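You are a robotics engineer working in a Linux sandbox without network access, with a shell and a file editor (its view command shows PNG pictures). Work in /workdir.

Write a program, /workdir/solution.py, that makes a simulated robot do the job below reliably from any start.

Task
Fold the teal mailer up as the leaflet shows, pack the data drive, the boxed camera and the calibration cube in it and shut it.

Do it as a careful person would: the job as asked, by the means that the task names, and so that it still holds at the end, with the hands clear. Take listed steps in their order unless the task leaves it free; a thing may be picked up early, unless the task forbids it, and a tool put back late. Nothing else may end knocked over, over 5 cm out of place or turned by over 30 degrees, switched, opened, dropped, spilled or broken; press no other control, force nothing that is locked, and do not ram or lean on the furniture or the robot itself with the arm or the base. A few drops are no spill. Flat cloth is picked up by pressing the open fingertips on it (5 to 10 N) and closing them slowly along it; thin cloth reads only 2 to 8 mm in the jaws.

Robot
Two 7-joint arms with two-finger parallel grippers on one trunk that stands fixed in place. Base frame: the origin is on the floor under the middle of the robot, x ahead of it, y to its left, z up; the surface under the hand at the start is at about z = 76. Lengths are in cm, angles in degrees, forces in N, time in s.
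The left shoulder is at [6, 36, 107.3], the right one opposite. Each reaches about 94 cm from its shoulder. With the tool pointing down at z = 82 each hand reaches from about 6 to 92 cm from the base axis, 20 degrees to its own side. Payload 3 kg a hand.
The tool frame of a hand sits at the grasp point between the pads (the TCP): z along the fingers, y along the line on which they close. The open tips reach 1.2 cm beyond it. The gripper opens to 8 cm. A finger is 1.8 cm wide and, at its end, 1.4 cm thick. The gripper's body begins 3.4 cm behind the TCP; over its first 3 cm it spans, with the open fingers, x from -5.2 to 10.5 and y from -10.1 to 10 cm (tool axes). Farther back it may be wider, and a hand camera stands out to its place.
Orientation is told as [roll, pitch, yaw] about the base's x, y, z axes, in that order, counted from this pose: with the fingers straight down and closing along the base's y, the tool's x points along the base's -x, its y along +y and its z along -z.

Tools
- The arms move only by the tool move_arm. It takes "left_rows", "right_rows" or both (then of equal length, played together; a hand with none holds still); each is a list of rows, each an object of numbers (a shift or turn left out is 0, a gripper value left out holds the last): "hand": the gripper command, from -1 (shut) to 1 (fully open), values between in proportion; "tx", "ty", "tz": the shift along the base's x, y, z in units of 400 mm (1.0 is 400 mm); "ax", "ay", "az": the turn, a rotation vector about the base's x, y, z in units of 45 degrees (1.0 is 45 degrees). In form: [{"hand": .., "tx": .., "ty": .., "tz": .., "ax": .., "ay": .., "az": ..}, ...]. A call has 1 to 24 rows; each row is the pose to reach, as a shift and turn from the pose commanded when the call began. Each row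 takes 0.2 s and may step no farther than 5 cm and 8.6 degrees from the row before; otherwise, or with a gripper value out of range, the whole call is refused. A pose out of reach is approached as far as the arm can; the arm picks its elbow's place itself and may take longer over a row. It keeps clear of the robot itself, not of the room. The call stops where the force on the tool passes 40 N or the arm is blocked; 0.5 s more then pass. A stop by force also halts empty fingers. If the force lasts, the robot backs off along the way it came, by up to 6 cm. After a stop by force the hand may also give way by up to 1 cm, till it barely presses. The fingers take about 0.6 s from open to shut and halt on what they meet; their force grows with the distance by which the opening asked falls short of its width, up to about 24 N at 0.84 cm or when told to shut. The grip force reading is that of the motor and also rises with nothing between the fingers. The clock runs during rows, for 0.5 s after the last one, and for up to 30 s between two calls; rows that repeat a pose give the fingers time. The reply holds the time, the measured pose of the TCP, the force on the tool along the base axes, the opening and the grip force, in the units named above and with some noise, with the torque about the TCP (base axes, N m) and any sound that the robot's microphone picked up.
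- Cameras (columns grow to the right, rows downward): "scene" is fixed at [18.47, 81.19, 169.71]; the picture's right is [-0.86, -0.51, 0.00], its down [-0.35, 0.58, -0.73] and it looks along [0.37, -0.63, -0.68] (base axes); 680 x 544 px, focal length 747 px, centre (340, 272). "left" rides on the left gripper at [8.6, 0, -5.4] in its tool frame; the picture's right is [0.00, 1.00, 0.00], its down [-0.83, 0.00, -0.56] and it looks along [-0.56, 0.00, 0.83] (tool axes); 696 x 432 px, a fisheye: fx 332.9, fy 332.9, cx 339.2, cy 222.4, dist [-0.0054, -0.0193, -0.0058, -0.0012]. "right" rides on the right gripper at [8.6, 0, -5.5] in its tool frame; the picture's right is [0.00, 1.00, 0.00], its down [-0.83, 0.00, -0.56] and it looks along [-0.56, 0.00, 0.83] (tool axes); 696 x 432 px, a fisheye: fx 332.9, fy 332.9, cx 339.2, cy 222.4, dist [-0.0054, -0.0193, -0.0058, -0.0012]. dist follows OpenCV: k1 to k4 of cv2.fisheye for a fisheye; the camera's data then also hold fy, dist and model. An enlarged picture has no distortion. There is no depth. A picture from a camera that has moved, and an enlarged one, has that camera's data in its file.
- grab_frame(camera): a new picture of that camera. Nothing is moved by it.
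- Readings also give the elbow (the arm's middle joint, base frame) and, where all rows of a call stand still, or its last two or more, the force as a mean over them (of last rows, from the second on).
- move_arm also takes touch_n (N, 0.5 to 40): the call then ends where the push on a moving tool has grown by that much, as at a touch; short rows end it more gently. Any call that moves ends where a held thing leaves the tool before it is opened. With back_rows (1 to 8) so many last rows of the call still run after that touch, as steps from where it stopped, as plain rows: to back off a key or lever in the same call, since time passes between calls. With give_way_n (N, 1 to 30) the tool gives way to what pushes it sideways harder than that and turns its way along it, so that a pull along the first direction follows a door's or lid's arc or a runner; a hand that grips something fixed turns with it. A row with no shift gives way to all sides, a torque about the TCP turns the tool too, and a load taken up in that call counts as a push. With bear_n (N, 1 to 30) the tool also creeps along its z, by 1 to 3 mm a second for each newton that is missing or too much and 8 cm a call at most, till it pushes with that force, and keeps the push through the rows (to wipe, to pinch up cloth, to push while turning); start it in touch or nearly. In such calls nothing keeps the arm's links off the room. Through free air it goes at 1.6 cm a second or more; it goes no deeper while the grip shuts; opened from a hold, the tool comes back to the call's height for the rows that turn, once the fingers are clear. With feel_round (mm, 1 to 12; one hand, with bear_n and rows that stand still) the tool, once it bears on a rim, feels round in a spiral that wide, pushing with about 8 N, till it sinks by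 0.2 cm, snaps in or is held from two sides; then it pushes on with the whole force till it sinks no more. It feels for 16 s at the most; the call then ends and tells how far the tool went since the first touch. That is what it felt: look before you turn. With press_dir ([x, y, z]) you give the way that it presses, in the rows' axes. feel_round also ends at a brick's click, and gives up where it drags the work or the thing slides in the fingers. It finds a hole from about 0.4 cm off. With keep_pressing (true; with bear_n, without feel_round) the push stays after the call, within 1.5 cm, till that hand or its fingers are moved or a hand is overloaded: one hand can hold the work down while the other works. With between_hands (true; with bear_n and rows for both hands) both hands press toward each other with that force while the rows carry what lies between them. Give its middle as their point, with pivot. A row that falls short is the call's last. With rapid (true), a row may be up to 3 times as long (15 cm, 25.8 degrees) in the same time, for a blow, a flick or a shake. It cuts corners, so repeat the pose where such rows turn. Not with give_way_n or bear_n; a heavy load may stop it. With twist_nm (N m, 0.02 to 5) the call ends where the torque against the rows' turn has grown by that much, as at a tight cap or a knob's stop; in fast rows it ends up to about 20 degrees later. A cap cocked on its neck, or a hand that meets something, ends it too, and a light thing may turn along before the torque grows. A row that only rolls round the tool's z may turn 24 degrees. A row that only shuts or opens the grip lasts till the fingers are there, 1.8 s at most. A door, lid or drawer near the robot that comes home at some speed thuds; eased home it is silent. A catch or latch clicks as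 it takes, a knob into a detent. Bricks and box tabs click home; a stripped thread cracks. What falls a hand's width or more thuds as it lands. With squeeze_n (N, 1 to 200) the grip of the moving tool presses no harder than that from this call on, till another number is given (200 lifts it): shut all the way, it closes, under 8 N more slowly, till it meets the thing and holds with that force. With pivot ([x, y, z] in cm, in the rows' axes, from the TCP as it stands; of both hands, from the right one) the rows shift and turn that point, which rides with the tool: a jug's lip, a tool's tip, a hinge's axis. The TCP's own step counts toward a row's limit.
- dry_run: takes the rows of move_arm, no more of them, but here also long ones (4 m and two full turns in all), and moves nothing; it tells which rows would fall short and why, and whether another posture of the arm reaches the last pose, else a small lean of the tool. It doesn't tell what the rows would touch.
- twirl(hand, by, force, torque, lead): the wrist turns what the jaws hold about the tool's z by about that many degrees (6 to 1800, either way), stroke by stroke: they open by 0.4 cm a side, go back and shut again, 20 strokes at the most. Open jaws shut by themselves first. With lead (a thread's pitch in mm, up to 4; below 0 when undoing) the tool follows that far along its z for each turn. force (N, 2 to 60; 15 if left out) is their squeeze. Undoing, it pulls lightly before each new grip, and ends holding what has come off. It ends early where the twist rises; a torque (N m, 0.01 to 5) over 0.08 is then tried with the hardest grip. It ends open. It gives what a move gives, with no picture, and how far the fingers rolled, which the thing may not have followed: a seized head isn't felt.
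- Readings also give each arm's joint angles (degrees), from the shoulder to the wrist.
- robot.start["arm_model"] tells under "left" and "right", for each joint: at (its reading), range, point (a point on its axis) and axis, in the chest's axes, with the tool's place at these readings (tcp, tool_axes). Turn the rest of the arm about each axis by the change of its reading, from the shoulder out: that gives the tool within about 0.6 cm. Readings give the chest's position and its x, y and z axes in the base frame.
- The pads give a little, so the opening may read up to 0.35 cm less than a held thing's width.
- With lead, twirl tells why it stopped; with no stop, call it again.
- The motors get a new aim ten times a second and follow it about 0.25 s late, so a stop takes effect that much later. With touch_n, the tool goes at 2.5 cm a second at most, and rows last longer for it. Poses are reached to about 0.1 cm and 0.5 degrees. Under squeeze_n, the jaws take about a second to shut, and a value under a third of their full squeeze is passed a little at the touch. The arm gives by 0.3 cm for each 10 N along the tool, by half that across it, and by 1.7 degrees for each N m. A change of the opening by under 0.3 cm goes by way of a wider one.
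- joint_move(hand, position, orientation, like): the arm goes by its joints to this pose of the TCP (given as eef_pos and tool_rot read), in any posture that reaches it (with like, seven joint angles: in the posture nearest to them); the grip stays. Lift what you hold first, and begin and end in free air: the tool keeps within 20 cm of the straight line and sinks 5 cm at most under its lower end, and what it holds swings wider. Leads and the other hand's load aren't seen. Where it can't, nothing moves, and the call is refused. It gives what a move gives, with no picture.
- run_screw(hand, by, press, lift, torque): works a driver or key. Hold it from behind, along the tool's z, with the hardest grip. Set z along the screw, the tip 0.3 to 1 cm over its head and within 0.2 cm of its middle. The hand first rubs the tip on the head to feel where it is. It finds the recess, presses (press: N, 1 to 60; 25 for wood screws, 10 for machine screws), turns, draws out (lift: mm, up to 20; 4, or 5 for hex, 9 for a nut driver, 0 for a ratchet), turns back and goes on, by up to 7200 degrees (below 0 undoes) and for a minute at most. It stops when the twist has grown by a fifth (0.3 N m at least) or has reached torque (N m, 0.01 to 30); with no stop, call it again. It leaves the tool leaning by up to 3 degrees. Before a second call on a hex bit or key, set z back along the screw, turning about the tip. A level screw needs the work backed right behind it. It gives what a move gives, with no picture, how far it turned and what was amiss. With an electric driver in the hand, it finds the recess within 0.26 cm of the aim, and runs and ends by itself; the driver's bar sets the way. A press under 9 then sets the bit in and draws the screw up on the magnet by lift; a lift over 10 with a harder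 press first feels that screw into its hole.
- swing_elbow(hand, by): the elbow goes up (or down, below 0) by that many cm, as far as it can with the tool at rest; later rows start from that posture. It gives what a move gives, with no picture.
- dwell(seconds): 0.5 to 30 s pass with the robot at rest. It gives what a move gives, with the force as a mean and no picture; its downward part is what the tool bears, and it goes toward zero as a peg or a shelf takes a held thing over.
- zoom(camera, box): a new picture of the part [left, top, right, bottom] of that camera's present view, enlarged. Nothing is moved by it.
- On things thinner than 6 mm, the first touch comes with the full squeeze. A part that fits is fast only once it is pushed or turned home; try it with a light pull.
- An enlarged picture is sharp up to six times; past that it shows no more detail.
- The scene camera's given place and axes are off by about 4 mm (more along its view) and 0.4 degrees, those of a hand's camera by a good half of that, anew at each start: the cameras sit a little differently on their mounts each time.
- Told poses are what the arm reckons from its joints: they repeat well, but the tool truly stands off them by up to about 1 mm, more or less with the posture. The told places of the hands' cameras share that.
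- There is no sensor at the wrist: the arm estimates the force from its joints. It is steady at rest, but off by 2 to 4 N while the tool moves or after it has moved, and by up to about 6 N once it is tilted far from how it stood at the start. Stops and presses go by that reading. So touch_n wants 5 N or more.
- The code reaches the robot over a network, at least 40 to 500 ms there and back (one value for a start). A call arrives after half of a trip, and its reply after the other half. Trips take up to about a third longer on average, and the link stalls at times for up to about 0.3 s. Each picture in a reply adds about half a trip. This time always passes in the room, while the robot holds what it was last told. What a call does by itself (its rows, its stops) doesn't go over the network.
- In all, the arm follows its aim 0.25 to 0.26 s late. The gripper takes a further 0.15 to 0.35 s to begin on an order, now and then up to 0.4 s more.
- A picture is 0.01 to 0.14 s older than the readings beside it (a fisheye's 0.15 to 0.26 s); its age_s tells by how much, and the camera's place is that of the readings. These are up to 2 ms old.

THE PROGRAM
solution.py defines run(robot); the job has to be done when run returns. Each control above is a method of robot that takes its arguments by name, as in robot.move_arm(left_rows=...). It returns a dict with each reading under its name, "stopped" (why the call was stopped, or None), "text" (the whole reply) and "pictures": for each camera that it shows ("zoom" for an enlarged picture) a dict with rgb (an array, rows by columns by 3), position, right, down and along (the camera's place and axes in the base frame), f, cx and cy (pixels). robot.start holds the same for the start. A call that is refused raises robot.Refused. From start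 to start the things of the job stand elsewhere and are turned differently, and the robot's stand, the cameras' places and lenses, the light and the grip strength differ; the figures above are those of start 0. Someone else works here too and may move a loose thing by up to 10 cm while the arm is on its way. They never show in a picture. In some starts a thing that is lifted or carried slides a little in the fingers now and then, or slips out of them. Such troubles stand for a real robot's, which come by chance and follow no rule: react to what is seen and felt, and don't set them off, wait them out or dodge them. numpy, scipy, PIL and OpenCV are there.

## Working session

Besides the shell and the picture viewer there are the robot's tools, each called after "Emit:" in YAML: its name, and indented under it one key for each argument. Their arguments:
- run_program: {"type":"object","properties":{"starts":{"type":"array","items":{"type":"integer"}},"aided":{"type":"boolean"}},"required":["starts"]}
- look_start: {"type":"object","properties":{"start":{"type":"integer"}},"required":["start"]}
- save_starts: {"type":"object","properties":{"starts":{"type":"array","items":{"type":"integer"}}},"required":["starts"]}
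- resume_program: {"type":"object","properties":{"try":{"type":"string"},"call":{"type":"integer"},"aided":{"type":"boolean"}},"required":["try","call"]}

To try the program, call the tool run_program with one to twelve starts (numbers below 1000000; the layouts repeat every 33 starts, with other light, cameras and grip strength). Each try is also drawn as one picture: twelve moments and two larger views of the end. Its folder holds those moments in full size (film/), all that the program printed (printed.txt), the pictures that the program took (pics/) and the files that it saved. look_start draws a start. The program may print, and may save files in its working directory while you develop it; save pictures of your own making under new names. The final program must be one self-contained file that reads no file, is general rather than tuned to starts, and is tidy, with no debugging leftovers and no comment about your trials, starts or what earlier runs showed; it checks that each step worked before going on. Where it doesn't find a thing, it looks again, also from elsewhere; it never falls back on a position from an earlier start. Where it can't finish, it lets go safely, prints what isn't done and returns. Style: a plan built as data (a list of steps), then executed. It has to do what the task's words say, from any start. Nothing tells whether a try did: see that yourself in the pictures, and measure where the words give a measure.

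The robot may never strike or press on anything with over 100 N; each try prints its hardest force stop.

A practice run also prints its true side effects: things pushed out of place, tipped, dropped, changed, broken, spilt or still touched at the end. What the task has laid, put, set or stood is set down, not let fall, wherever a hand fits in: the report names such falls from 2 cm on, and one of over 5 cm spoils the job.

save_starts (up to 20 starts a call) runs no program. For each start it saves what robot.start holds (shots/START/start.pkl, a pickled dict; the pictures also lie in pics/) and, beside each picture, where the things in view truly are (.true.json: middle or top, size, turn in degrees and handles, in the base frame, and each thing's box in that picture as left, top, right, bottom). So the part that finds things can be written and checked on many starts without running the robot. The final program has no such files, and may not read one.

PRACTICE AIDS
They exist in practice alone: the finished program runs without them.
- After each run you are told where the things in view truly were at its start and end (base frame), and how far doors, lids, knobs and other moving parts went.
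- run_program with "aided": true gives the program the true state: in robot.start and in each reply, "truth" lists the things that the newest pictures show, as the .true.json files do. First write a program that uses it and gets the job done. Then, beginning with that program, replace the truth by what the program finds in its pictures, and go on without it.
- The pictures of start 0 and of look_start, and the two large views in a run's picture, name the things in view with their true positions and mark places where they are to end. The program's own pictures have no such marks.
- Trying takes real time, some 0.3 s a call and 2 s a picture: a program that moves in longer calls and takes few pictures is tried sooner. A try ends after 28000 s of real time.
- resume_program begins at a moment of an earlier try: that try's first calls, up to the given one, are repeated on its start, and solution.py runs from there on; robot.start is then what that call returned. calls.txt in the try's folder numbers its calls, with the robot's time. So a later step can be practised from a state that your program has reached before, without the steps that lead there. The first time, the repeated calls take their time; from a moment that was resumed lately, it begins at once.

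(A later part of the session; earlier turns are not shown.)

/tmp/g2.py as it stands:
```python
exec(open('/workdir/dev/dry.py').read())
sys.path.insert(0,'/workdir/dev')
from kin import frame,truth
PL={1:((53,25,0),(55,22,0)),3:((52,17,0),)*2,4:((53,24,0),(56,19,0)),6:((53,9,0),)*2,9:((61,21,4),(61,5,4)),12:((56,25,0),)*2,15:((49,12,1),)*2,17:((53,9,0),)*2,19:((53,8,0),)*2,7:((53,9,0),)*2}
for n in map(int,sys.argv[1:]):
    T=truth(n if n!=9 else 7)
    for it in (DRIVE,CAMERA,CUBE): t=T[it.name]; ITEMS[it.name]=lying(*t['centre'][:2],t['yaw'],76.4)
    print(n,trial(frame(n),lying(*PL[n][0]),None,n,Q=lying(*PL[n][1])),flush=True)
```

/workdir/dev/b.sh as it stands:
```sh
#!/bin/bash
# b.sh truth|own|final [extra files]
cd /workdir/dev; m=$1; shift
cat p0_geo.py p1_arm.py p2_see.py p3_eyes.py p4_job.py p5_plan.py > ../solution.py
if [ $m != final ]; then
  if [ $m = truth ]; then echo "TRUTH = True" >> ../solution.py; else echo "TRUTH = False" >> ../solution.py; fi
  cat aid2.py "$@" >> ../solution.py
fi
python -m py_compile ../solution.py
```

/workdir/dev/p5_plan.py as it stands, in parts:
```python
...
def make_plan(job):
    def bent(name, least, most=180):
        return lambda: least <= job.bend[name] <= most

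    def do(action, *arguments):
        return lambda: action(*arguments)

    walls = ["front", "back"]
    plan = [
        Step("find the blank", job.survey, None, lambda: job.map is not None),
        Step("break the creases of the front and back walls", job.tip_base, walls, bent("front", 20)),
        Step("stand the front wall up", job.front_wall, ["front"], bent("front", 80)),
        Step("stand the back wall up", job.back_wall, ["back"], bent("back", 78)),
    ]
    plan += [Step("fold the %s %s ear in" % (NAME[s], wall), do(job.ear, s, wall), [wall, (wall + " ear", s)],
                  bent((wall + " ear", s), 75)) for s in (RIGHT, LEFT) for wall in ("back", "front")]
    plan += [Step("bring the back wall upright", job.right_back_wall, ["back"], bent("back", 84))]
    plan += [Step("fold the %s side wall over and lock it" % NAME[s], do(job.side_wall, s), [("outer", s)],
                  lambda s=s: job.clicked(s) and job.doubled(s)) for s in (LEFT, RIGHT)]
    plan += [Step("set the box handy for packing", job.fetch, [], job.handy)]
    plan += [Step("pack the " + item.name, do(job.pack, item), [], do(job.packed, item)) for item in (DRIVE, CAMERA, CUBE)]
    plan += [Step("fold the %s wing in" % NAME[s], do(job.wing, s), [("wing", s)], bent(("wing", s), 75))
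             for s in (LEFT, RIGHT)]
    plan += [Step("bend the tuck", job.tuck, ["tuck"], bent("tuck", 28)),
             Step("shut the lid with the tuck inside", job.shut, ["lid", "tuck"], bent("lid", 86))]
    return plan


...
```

```bash
cd /workdir/dev; cat aid2.py res.py g2.py dry.py
```

```text
# DEV SHIM
import pickle, builtins, traceback
np.set_printoptions(precision=2, suppress=True, linewidth=190)
LOG = open('log.txt', 'w')
def log(*a): builtins.print(*a, file=LOG, flush=True)
def print(*a):
    log('>>', *a); builtins.print(' '.join(map(str, a))[:230])
TN = {'front': 'front wall', 'back': 'back wall', 'lid': 'lid', 'tuck': 'tuck'}
for _s in (1, -1):
    for _k, _n in (('front ear', 'front ear'), ('back ear', 'back ear'), ('wing', 'lid wing'), ('outer', 'outer wall'), ('top', 'wall top'), ('inner', 'inner wall')):
        TN[_k, _s] = NAME[_s] + ' ' + _n
SHORT = {k: (k[0].upper() if isinstance(k, str) else 'LR'[k[1] < 0] + ''.join(w[0] for w in k[0].split())) for k in TN}
SHORT['lid'] = 'Lid'
PIV = {'front ear': -8.62, 'back ear': 8.62, 'wing': 16.78}
class Aid:
    def __init__(s): s.T = {}; s.ang = {}; s.seen = {}; s.frame = np.eye(4); s.n = 0; s.data = []; s.snaps = []; s.qs = []; s.job = None; s.step = ''
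    def take(s, r):
        if 'truth' not in r: return
        s.seen = {t['name']: t for t in r['truth']}; s.T.update(s.seen)
        for k, n in TN.items():
            for t in r['truth']:
                if t['name'] == 'teal mailer ' + n or (k == 'tuck' and 'tuck' in t['name']): s.ang[k] = t.get('now', 0); s.seen[k] = t
        s.fit()
    def fit(s):
        if 'teal mailer' not in s.seen: return s.frame
        m = s.T['teal mailer']; P = unfold(s.ang); a = []; b = []
        for k, (par, pt, ax, _) in PANELS.items():
            if k in s.seen and (par == 'base' or par in s.seen and abs(s.ang.get(par, 0)) < 0.3 and abs(P[par][2, 2] - 1) < 1e-4 and s.seen[k]['pivot'][2] < 76.5):
                a.append((PIV.get(k[0], pt[0]), pt[1])); b.append(s.seen[k]['pivot'][:2])
        yaw = m['yaw'] + 90; c = vec(*m['centre'][:2])
        if len(a) >= 2 and not m.get('tilt'):
            a = np.array(a); b = np.array(b); da = a - a.mean(0); db = b - b.mean(0)
            yaw = math.degrees(math.atan2((da[:, 0] * db[:, 1] - da[:, 1] * db[:, 0]).sum(), (da * db).sum()))
            c = np.mean(b, 0) - rz(yaw)[:2, :2] @ np.mean(a, 0)
        s.frame = shift(*c, 76.0) @ rz(yaw)
        return s.frame
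    def angles(s, ang=None):
        ang = s.ang if ang is None else ang
        return ' '.join(f"{SHORT[k]}{'=' if k in s.seen or ang is not s.ang else '?'}{ang[k]:.0f}" for k in TN if abs(ang.get(k, 0)) > 2.4)
    def item(s, item):
        t = s.T.get(item.name)
        return None if t is None else shift(*t['centre'][:2], t['centre'][2] - item.size[2] / 2) @ rz(t['yaw'])
    def call(s, name, kw, r):
        s.n += 1; s.take(r); j = s.job
        if 'left_eef_pos' not in r or j is None or j.frame is None: return
        j.arms.reading = r; G = j.frame
        fr = [f.name for f in traceback.extract_stack() if f.name in vars(Folding) or f.name in vars(Packing) or f.name in vars(Job) or f.name in ('press', 'look', 'unhold', 'let_go', 'survey')]
        out = f"#{s.n} {r['time']:.0f}s {fr[-1] if fr else ''} {name[:5] if name != 'move_arm' else ''}"
        for h in NAME:
            if NAME[h] + '_rows' in kw or kw.get('hand') == NAME[h] or j.holder == h:
                out += f" {'LR'[h<0]}{apply(inv(G), j.arms.pose(h)[:3,3]).round(1)} F{(G[:3,:3].T@j.arms.force(h)).round(0)} g{j.arms.width(h):.2f} q6:{j.arms.joints(h)[5]:.0f}"
        (ca, ra), (cb, rb) = (j.arms.links[h].balls(j.arms.joints(h)) for h in NAME); cl = (np.linalg.norm(ca[:, None] - cb, axis=2) - ra[:, None] - rb).min()
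        if cl < 9: out += f" cl{cl:.1f}"
        if 'reach' in r['text']: out += f" q{j.arms.joints(1).round()}{j.arms.joints(-1).round()}"
        d = inv(G) @ s.frame; out += f" | {s.angles()} | d{d[0,3]:.2f},{d[1,3]:.2f},{heading(d):.1f}"
        if s.T.get('teal mailer', {}).get('tilt'): out += f" tilt{s.T['teal mailer']['tilt']}"
        if fr and fr[-1] in ('pack', 'pick', 'seat', 'put_back'):
            for it in (DRIVE, CAMERA, CUBE):
                if it.name in s.seen and np.linalg.norm((s.item(it) - j.arms.pose(RIGHT))[:3, 3]) < 4.5:
                    out += f" inhand{apply(inv(j.arms.pose(RIGHT)), s.T[it.name]['centre'])} t{s.T[it.name].get('tilt')}"
        if r.get('stopped'): out += ' STOP ' + r['stopped'][:110]
        for l in r['text'].split('\n'):
            if l.startswith('heard') or 'reach' in l: out += ' ' + l[:200]
        log(out.replace('. ', ' ').replace('.]', ']').replace('[ ', '[').replace('  ', ' '))
        s.qs.append((s.n, j.arms.joints(1), j.arms.joints(-1), 'other arm' in r['text']))
        s.snaps.append((str(s.n), s.frame, dict(s.ang), {h: (j.arms.pose(h), j.arms.width(h)) for h in NAME}, {k: v for k, v in s.T.items() if 'foot_top_z' in v}))
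    def save(s):
        pickle.dump(s.qs, open('qs.pkl', 'wb')); pickle.dump(s.snaps, open('snaps.pkl', 'wb')); pickle.dump(s.data, open('data.pkl', 'wb'))
AID = Aid()
class Spy:
    def __init__(s, robot): s.r = robot; s.start = robot.start; s.Refused = robot.Refused; AID.take(robot.start)
    def __getattr__(s, name):
        def f(**kw):
            r = getattr(s.r, name)(**kw); AID.call(name, kw, r); return r
        return f
RealEyes = Eyes
class Eyes(RealEyes):
    def grab(s, side=None):
        v = RealEyes.grab(s, side); j = AID.job
        fr = [f.name for f in traceback.extract_stack()][-3:-1]
        v.record = dict(n=AID.n, step=AID.step, by=fr, side=side, camera={k: x for k, x in v.picture.items() if k != 'rgb'}, balls=s.arms.balls(), mount=s.mounts.get(side), frame=AID.frame, ang=dict(AID.ang),
                        seen=[k for k in AID.seen], things={k: t for k, t in AID.T.items() if 'foot_top_z' in t}, belief=(j.frame, dict(j.bend)), tools={h: s.arms.pose(h) for h in NAME})
        AID.data.append(v.record)
        return v
    def measure(s, views, frame, bend, creases):
        for v in views: v.record.update(frame=AID.frame, ang=dict(AID.ang), creases=creases)
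        if TRUTH: return AID.frame, {**bend, **AID.ang}
        st = RealEyes.measure(s, views, frame, bend, creases)
        if st is None: log('>> MEASURE FAILED')
        return st
    def confirms(s, view, frame, bend):
        ok = RealEyes.confirms(view, frame, bend); d = np.linalg.norm((AID.frame - frame)[:2, 3])
        if ok != (d < 1): log('>> CONFIRMS', ok, 'at', d)
        return d < 1 if TRUTH else ok
    def find(s, view, item, near, reach):
        p = RealEyes.find(s, view, item, near, reach); T = AID.item(item)
        if p is not None and T is not None:
            d = inv(T) @ p; log('   find', item.name, reach, round(s.score, 2), d[:3, 3], round(wrap(heading(d), 180), 1))
            if np.linalg.norm(d[:2, 3]) > 0.6: log('>> FOUND OFF', item.name, reach, s.score, d[:3, 3])
        else: log('   find', item.name, reach, round(s.score, 2), p is not None)
        return p
    def gripped(s, view, item, pose):
        ok = RealEyes.gripped(s, view, item, pose); log('   gripped', ok, round(s.score, 2), s.off); return ok
    def held(s, view, face, pose):
        p = RealEyes.held(s, view, face, pose)
        if p is not None:
            d = inv(pose) @ p; log('>> slid' if np.linalg.norm(d[:3, 3]) > .4 else '   held', round(s.score, 2), d[:3, 3], rotvec(np.eye(4), d))
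        else: log('>> HELD LOST', s.score)
        return p
real_run, real_carry, real_init = run, carry_out, Bench.__init__
def init(s, robot): real_init(s, robot); AID.job = s
Bench.__init__ = init
RESUME = None
STATES = {}
def plain(k): return k.name if isinstance(k, Item) else k
def carry_out(job, step, refused):
    global RESUME
    if RESUME:
        if step.text != RESUME['step']: return True
        R, RESUME = RESUME, None
        job.frame, job.bend, job.place, job.holder, job.resting, job.clicks_before = R['job']
        job.things = {it: R['things'][it.name] for it in (DRIVE, CAMERA, CUBE) if it.name in R['things']}
        job.map = TableMap.__new__(TableMap); job.map.__dict__.update(R['map'])
        job.eyes.__dict__.update(R['eyes']); job.arms.aim, job.arms.gap, job.arms.clicks = R['arms']
        AID.T, AID.ang, AID.frame, AID.n = R['aid']; job.arms.reading = {**R['reading'], **job.arms.reading}
    if job.map is not None:
        import copy
        STATES[step.text] = copy.deepcopy(dict(step=step.text, job=(job.frame, job.bend, job.place, job.holder, job.resting, job.clicks_before), things={k.name: v for k, v in job.things.items()},
            map={k: v.astype(np.float16).astype(np.float32) for k, v in vars(job.map).items()}, eyes={k: v for k, v in vars(job.eyes).items() if k not in ('robot', 'arms')}, arms=(job.arms.aim, job.arms.gap, job.arms.clicks), aid=(AID.T, AID.ang, AID.frame, AID.n),
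            reading={k: v for k, v in job.arms.reading.items() if k not in ('pictures', 'truth')}))
        pickle.dump(STATES, open('states.pkl', 'wb'))
    AID.step = step.text; log('=====', step.text); ok = real_carry(job, step, refused); AID.save()
    if job.frame is not None:
        d = inv(AID.frame) @ job.frame
        log('----', ok, 'at', AID.frame[:2, 3], round(heading(AID.frame), 1), f'err {d[0,3]:.2f},{d[1,3]:.2f},{heading(d):.1f}', 'true', AID.angles(), '|| est', AID.angles(job.bend), [(it.name[-4:], apply(inv(AID.frame), AID.item(it)[:3, 3]).round(1).tolist(), round(heading(inv(AID.frame) @ AID.item(it)))) for it in (DRIVE, CAMERA, CUBE) if it in job.things and AID.item(it) is not None])
    return ok
def run(robot):
    try: real_run(Spy(robot))
    finally: AID.save()
import sys,glob,re
# compact summary of runs
for run in sorted(sum([glob.glob('/workdir/runs/'+a+'*') for a in sys.argv[1:]],[])):
    L=open(run+'/log.txt').read().split('\n'); out=[]; step=''
    for l in L:
        if l.startswith('====='): step=l[6:]
        if l.startswith('>>'): out.append('   '+l[:210])
        if l.startswith('----') and 'est' in l:
            e=[float(x) for x in re.search(r'err (\S+)',l)[1].split(',')]
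            T=dict((k,int(v)) for k,v in re.findall(r'(\w+)=(-?\d+)',l.split('||')[0])); E=dict((k,int(v)) for k,v in re.findall(r'(\w+)=(-?\d+)',l.split('||')[1]))
            bad=[f'{k}{T[k]}/{E.get(k,0)}' for k in T if abs(T[k]-E.get(k,0))>(2 if k=='B' else 9 if k[1:] in('o','t','i') else 5)]
            if max(map(abs,e[:2]))>.28 or abs(e[2])>1 or bad: out.append(f'   ? {step[:26]} {e} {bad}')
            last=l
    print(run.split('/')[-1],re.search(r'at \[.*?\] \S+',last)[0],last[last.find('[('):].replace(' ','') if '[(' in last else ''); print('\n'.join(out))
exec(open('/workdir/dev/dry.py').read())
import glob
from multiprocessing import Pool
def one(n):
    run=sorted(glob.glob(f'/workdir/runs/06[0-3]_start{n}'))[-1]
    S=pickle.load(open(run+'/states.pkl','rb')); st=[v for k,v in S.items() if 'break' in k][0]
    M=TableMap.__new__(TableMap); M.__dict__.update(st['map']); F=st['aid'][2]; t=time.time(); P=M.best_place(F,BLANK); t=time.time()-t; Q=M.best_place(P,BOX)
    off=inv(Q)@P
    if not(np.linalg.norm(off[:2,3])>3.5 or abs(heading(off))>7): Q=P
    T={}
    for f in glob.glob(f'/workdir/shots/{n}/pics/*.true.json'): T.update({t['name']:t for t in json.load(open(f))['things']})
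    for it in (DRIVE,CAMERA,CUBE): x=T[it.name]; ITEMS[it.name]=lying(*x['centre'][:2],x['yaw'],76.4)
    f=lambda P:'(%.0f,%.0f,%.0f)'%(*P[:2,3],heading(P))
    return f'{n} {f(F)}{f(P)}{f(Q)} {t:.1f}s'+trial(F,P,ONLY,n,THR,Q=Q),mapim(M,[(F,(0,255,0)),(P,(0,255,255))])
def mapim(M,frames=(),pts=None):
    im=np.dstack([np.clip(M.room*25,0,255),np.clip(M.inward*60,0,120),(M.room==0)*200]).astype(np.uint8); im=cv2.resize(im,None,fx=1.2,fy=1.2)
    for F,col in frames:
        for _,_,_,o in PANELS.values():
            c=(apply(F,[(*p,0) for p in o])[:,:2]-M.CORNER)/M.CELL*1.2; cv2.polylines(im,[c[:,::-1].astype(np.int32)],True,col,1)
    return im[::-1,::-1][10:-10,:290].copy()
ONLY=None; THR=0.55
if __name__=='__main__':
    N=list(map(int,sys.argv[1:])) or range(19); ims=[]
    with Pool(2) as p:
        for s,im in p.imap(one,N): print(s,flush=True); ims.append(im)
    while len(ims)%5: ims.append(ims[0]*0)
    cv2.imwrite('/tmp/m.png',np.vstack([np.hstack(ims[i:i+5]) for i in range(0,len(ims),5)]))
import pickle, json, time, sys
for f in ('p0_geo.py','p1_arm.py','p2_see.py','p3_eyes.py'): exec(open('/workdir/dev/'+f).read())
def unit(v): return v/(np.linalg.norm(v,axis=-1,keepdims=True)+1e-12)
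np.set_printoptions(precision=1,suppress=True,linewidth=190)
CREASES=[k for k in PANELS if k!='base']
def require(c,m): pass
class Eyes:
    def __init__(s,*a): pass
    def grab(s,*a): pass
    def measure(s,v,f,b,c): return f,b
    def confirms(s,*a): return True
    def find(s,v,item,*a): return ITEMS[item.name]
    def held(s,v,f,pose): return pose
    def gripped(s,*a): return True
    def learn(s,*a): pass
ITEMS={}
class Map:
    def __init__(s,P): s.P=P
    def best_place(s,*a): return s.P
class Fake:
    class Refused(Exception): pass
    def __init__(s,n=0):
        s.start=dict(pickle.load(open(f'/workdir/shots/{n}/start.pkl','rb')))
        s.K={h:Linkage(s.start['arm_model'][NAME[h]],s.start['chest position']) for h in NAME}
        s.q={h:vec(*s.start[NAME[h]+'_joint angles']) for h in NAME}; s.T={h:s.K[h].forward(s.q[h])[0] for h in NAME}; s.g={h:8. for h in NAME}; s.reset()
    def reset(s): s.w={h:np.zeros(6) for h in NAME}; s.sp={h:99 for h in NAME}; s.jm=0
    def reply(s,stopped=None):
        r={'stopped':stopped,'text':'heard: click, click'}
        for h,n in NAME.items():
            r[n+'_eef_pos']=s.T[h][:3,3]; r[n+'_tool_rot']=Rotation.from_matrix((s.T[h]@inv(DOWN))[:3,:3]).as_euler('xyz',degrees=True)
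            r[n+'_contact_force']=(0,0,0); r[n+'_grip_width']=s.g[h]; r[n+'_joint angles']=s.q[h]
        return r
    def move_arm(s,left_rows=(),right_rows=(),touch_n=None,**kw):
        R={1:left_rows,-1:right_rows}; T0=dict(s.T); n=max(map(len,R.values()))
        for i in range(n if not touch_n else max(1,round(n*.55))):
            for h,rows in R.items():
                if not rows: continue
                r=rows[i]; s.T[h]=shift(r['tx']*40,r['ty']*40,r['tz']*40)@turn((r['ax'],r['ay'],r['az']),45,T0[h][:3,3])@T0[h]; s.g[h]=r['hand']*4+4
                s.q[h]=s.K[h].follow(s.q[h],s.T[h]); s.w[h]=np.maximum(s.w[h],s.K[h].strain(s.q[h],s.T[h],s.K[-h].balls(s.q[-h]))); s.sp[h]=min(s.sp[h],s.K[h].spare(s.T[h]))
        return s.reply('touch' if touch_n else None)
    def joint_move(s,hand,like,**kw):
        h=1 if hand=='left' else -1; s.jm=max(s.jm,abs(vec(*like)-s.q[h]).max()); s.q[h]=vec(*like); return s.reply()
    def dwell(s,seconds): return s.reply()
exec(open('/workdir/dev/p4_job.py').read())
Folding.find_edge=lambda s,side,spot:(s.go(side,spot(3,.3),spot(0,.1)),(0.3,0.1))[1]
Packing.holds=lambda s,i:True
Arms.touch=lambda s,side,goal,force=6,step=.3:s.play({side:[goal]},step=step) and False
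def trial(F,P,only=None,n=0,thr=0.7,Q=None):
    R=Fake(n); j=Job(R); j.frame=F; j.place=P; j.map=Map(P); j.look(); out=''
    steps=[('tip',j.tip_base),('fw',j.front_wall),('bw',j.back_wall)]+[(f'e{w[0]}{"LR"[s<0]}',lambda s=s,w=w:j.ear(s,w)) for s in (-1,1) for w in ('back','front')]+[('rb',j.right_back_wall),('sL',lambda:j.side_wall(1)),('sR',lambda:j.side_wall(-1)),('fe',j.fetch),('pd',lambda:j.pack(DRIVE)),('pc',lambda:j.pack(CAMERA)),('pk',lambda:j.pack(CUBE)),('wL',lambda:j.wing(1)),('wR',lambda:j.wing(-1)),('tu',j.tuck),('sh',j.shut)]
    for k,f in steps:
        if only and k not in only: continue
        if k=='fe' and Q is not None: j.place=Q
        if k=='rb': j.bend['back']=76
        if k=='fw' and j.bend['back']==0: j.bend.update(front=45,back=28)
        if k[0]=='w': j.bend['back']=86
        R.reset(); f(); j.look()
        for h in NAME:
            bad=[f'{n}{x:.1f}' for n,x in zip(('miss','lim','q6','arm','trunk','table'),R.w[h]) if x>thr]
            if bad or R.sp[h]<1: out+=f' {k}{"LR"[h<0].lower()}:'+','.join(bad)+(f',sp{R.sp[h]:.1f}' if R.sp[h]<1 else '')
    return out
```

```bash
cd /workdir/dev; sed -i 's/Step("shut the lid with the tuck inside", job.shut, \["lid", "tuck"\], bent("lid", 86))\]/Step("shut the lid with the tuck inside", job.shut, ["lid", "tuck"], job.is_shut)]/' p5_plan.py
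cat >> p4_job.py <<'EOF'

    def is_shut(self):
        """Whether the lid was last seen lying level on the walls."""
        return abs(self.bend["back"] + self.bend["lid"] - 181) < 6
EOF
./b.sh own; tail -5 p4_job.py; grep -n is_shut p5_plan.py; ls ../runs | tail -12
```

```text
        self.bend.update(back=91, lid=91, tuck=88)

    def is_shut(self):
        """Whether the lid was last seen lying level on the walls."""
        return abs(self.bend["back"] + self.bend["lid"] - 181) < 6
33:             Step("shut the lid with the tuck inside", job.shut, ["lid", "tuck"], job.is_shut)]
063_start4
063_start5
063_start7
063_start8
064_start10
064_start2
064_start3
064_start4
064_start5
064_start7
064_start8
064_start9
```

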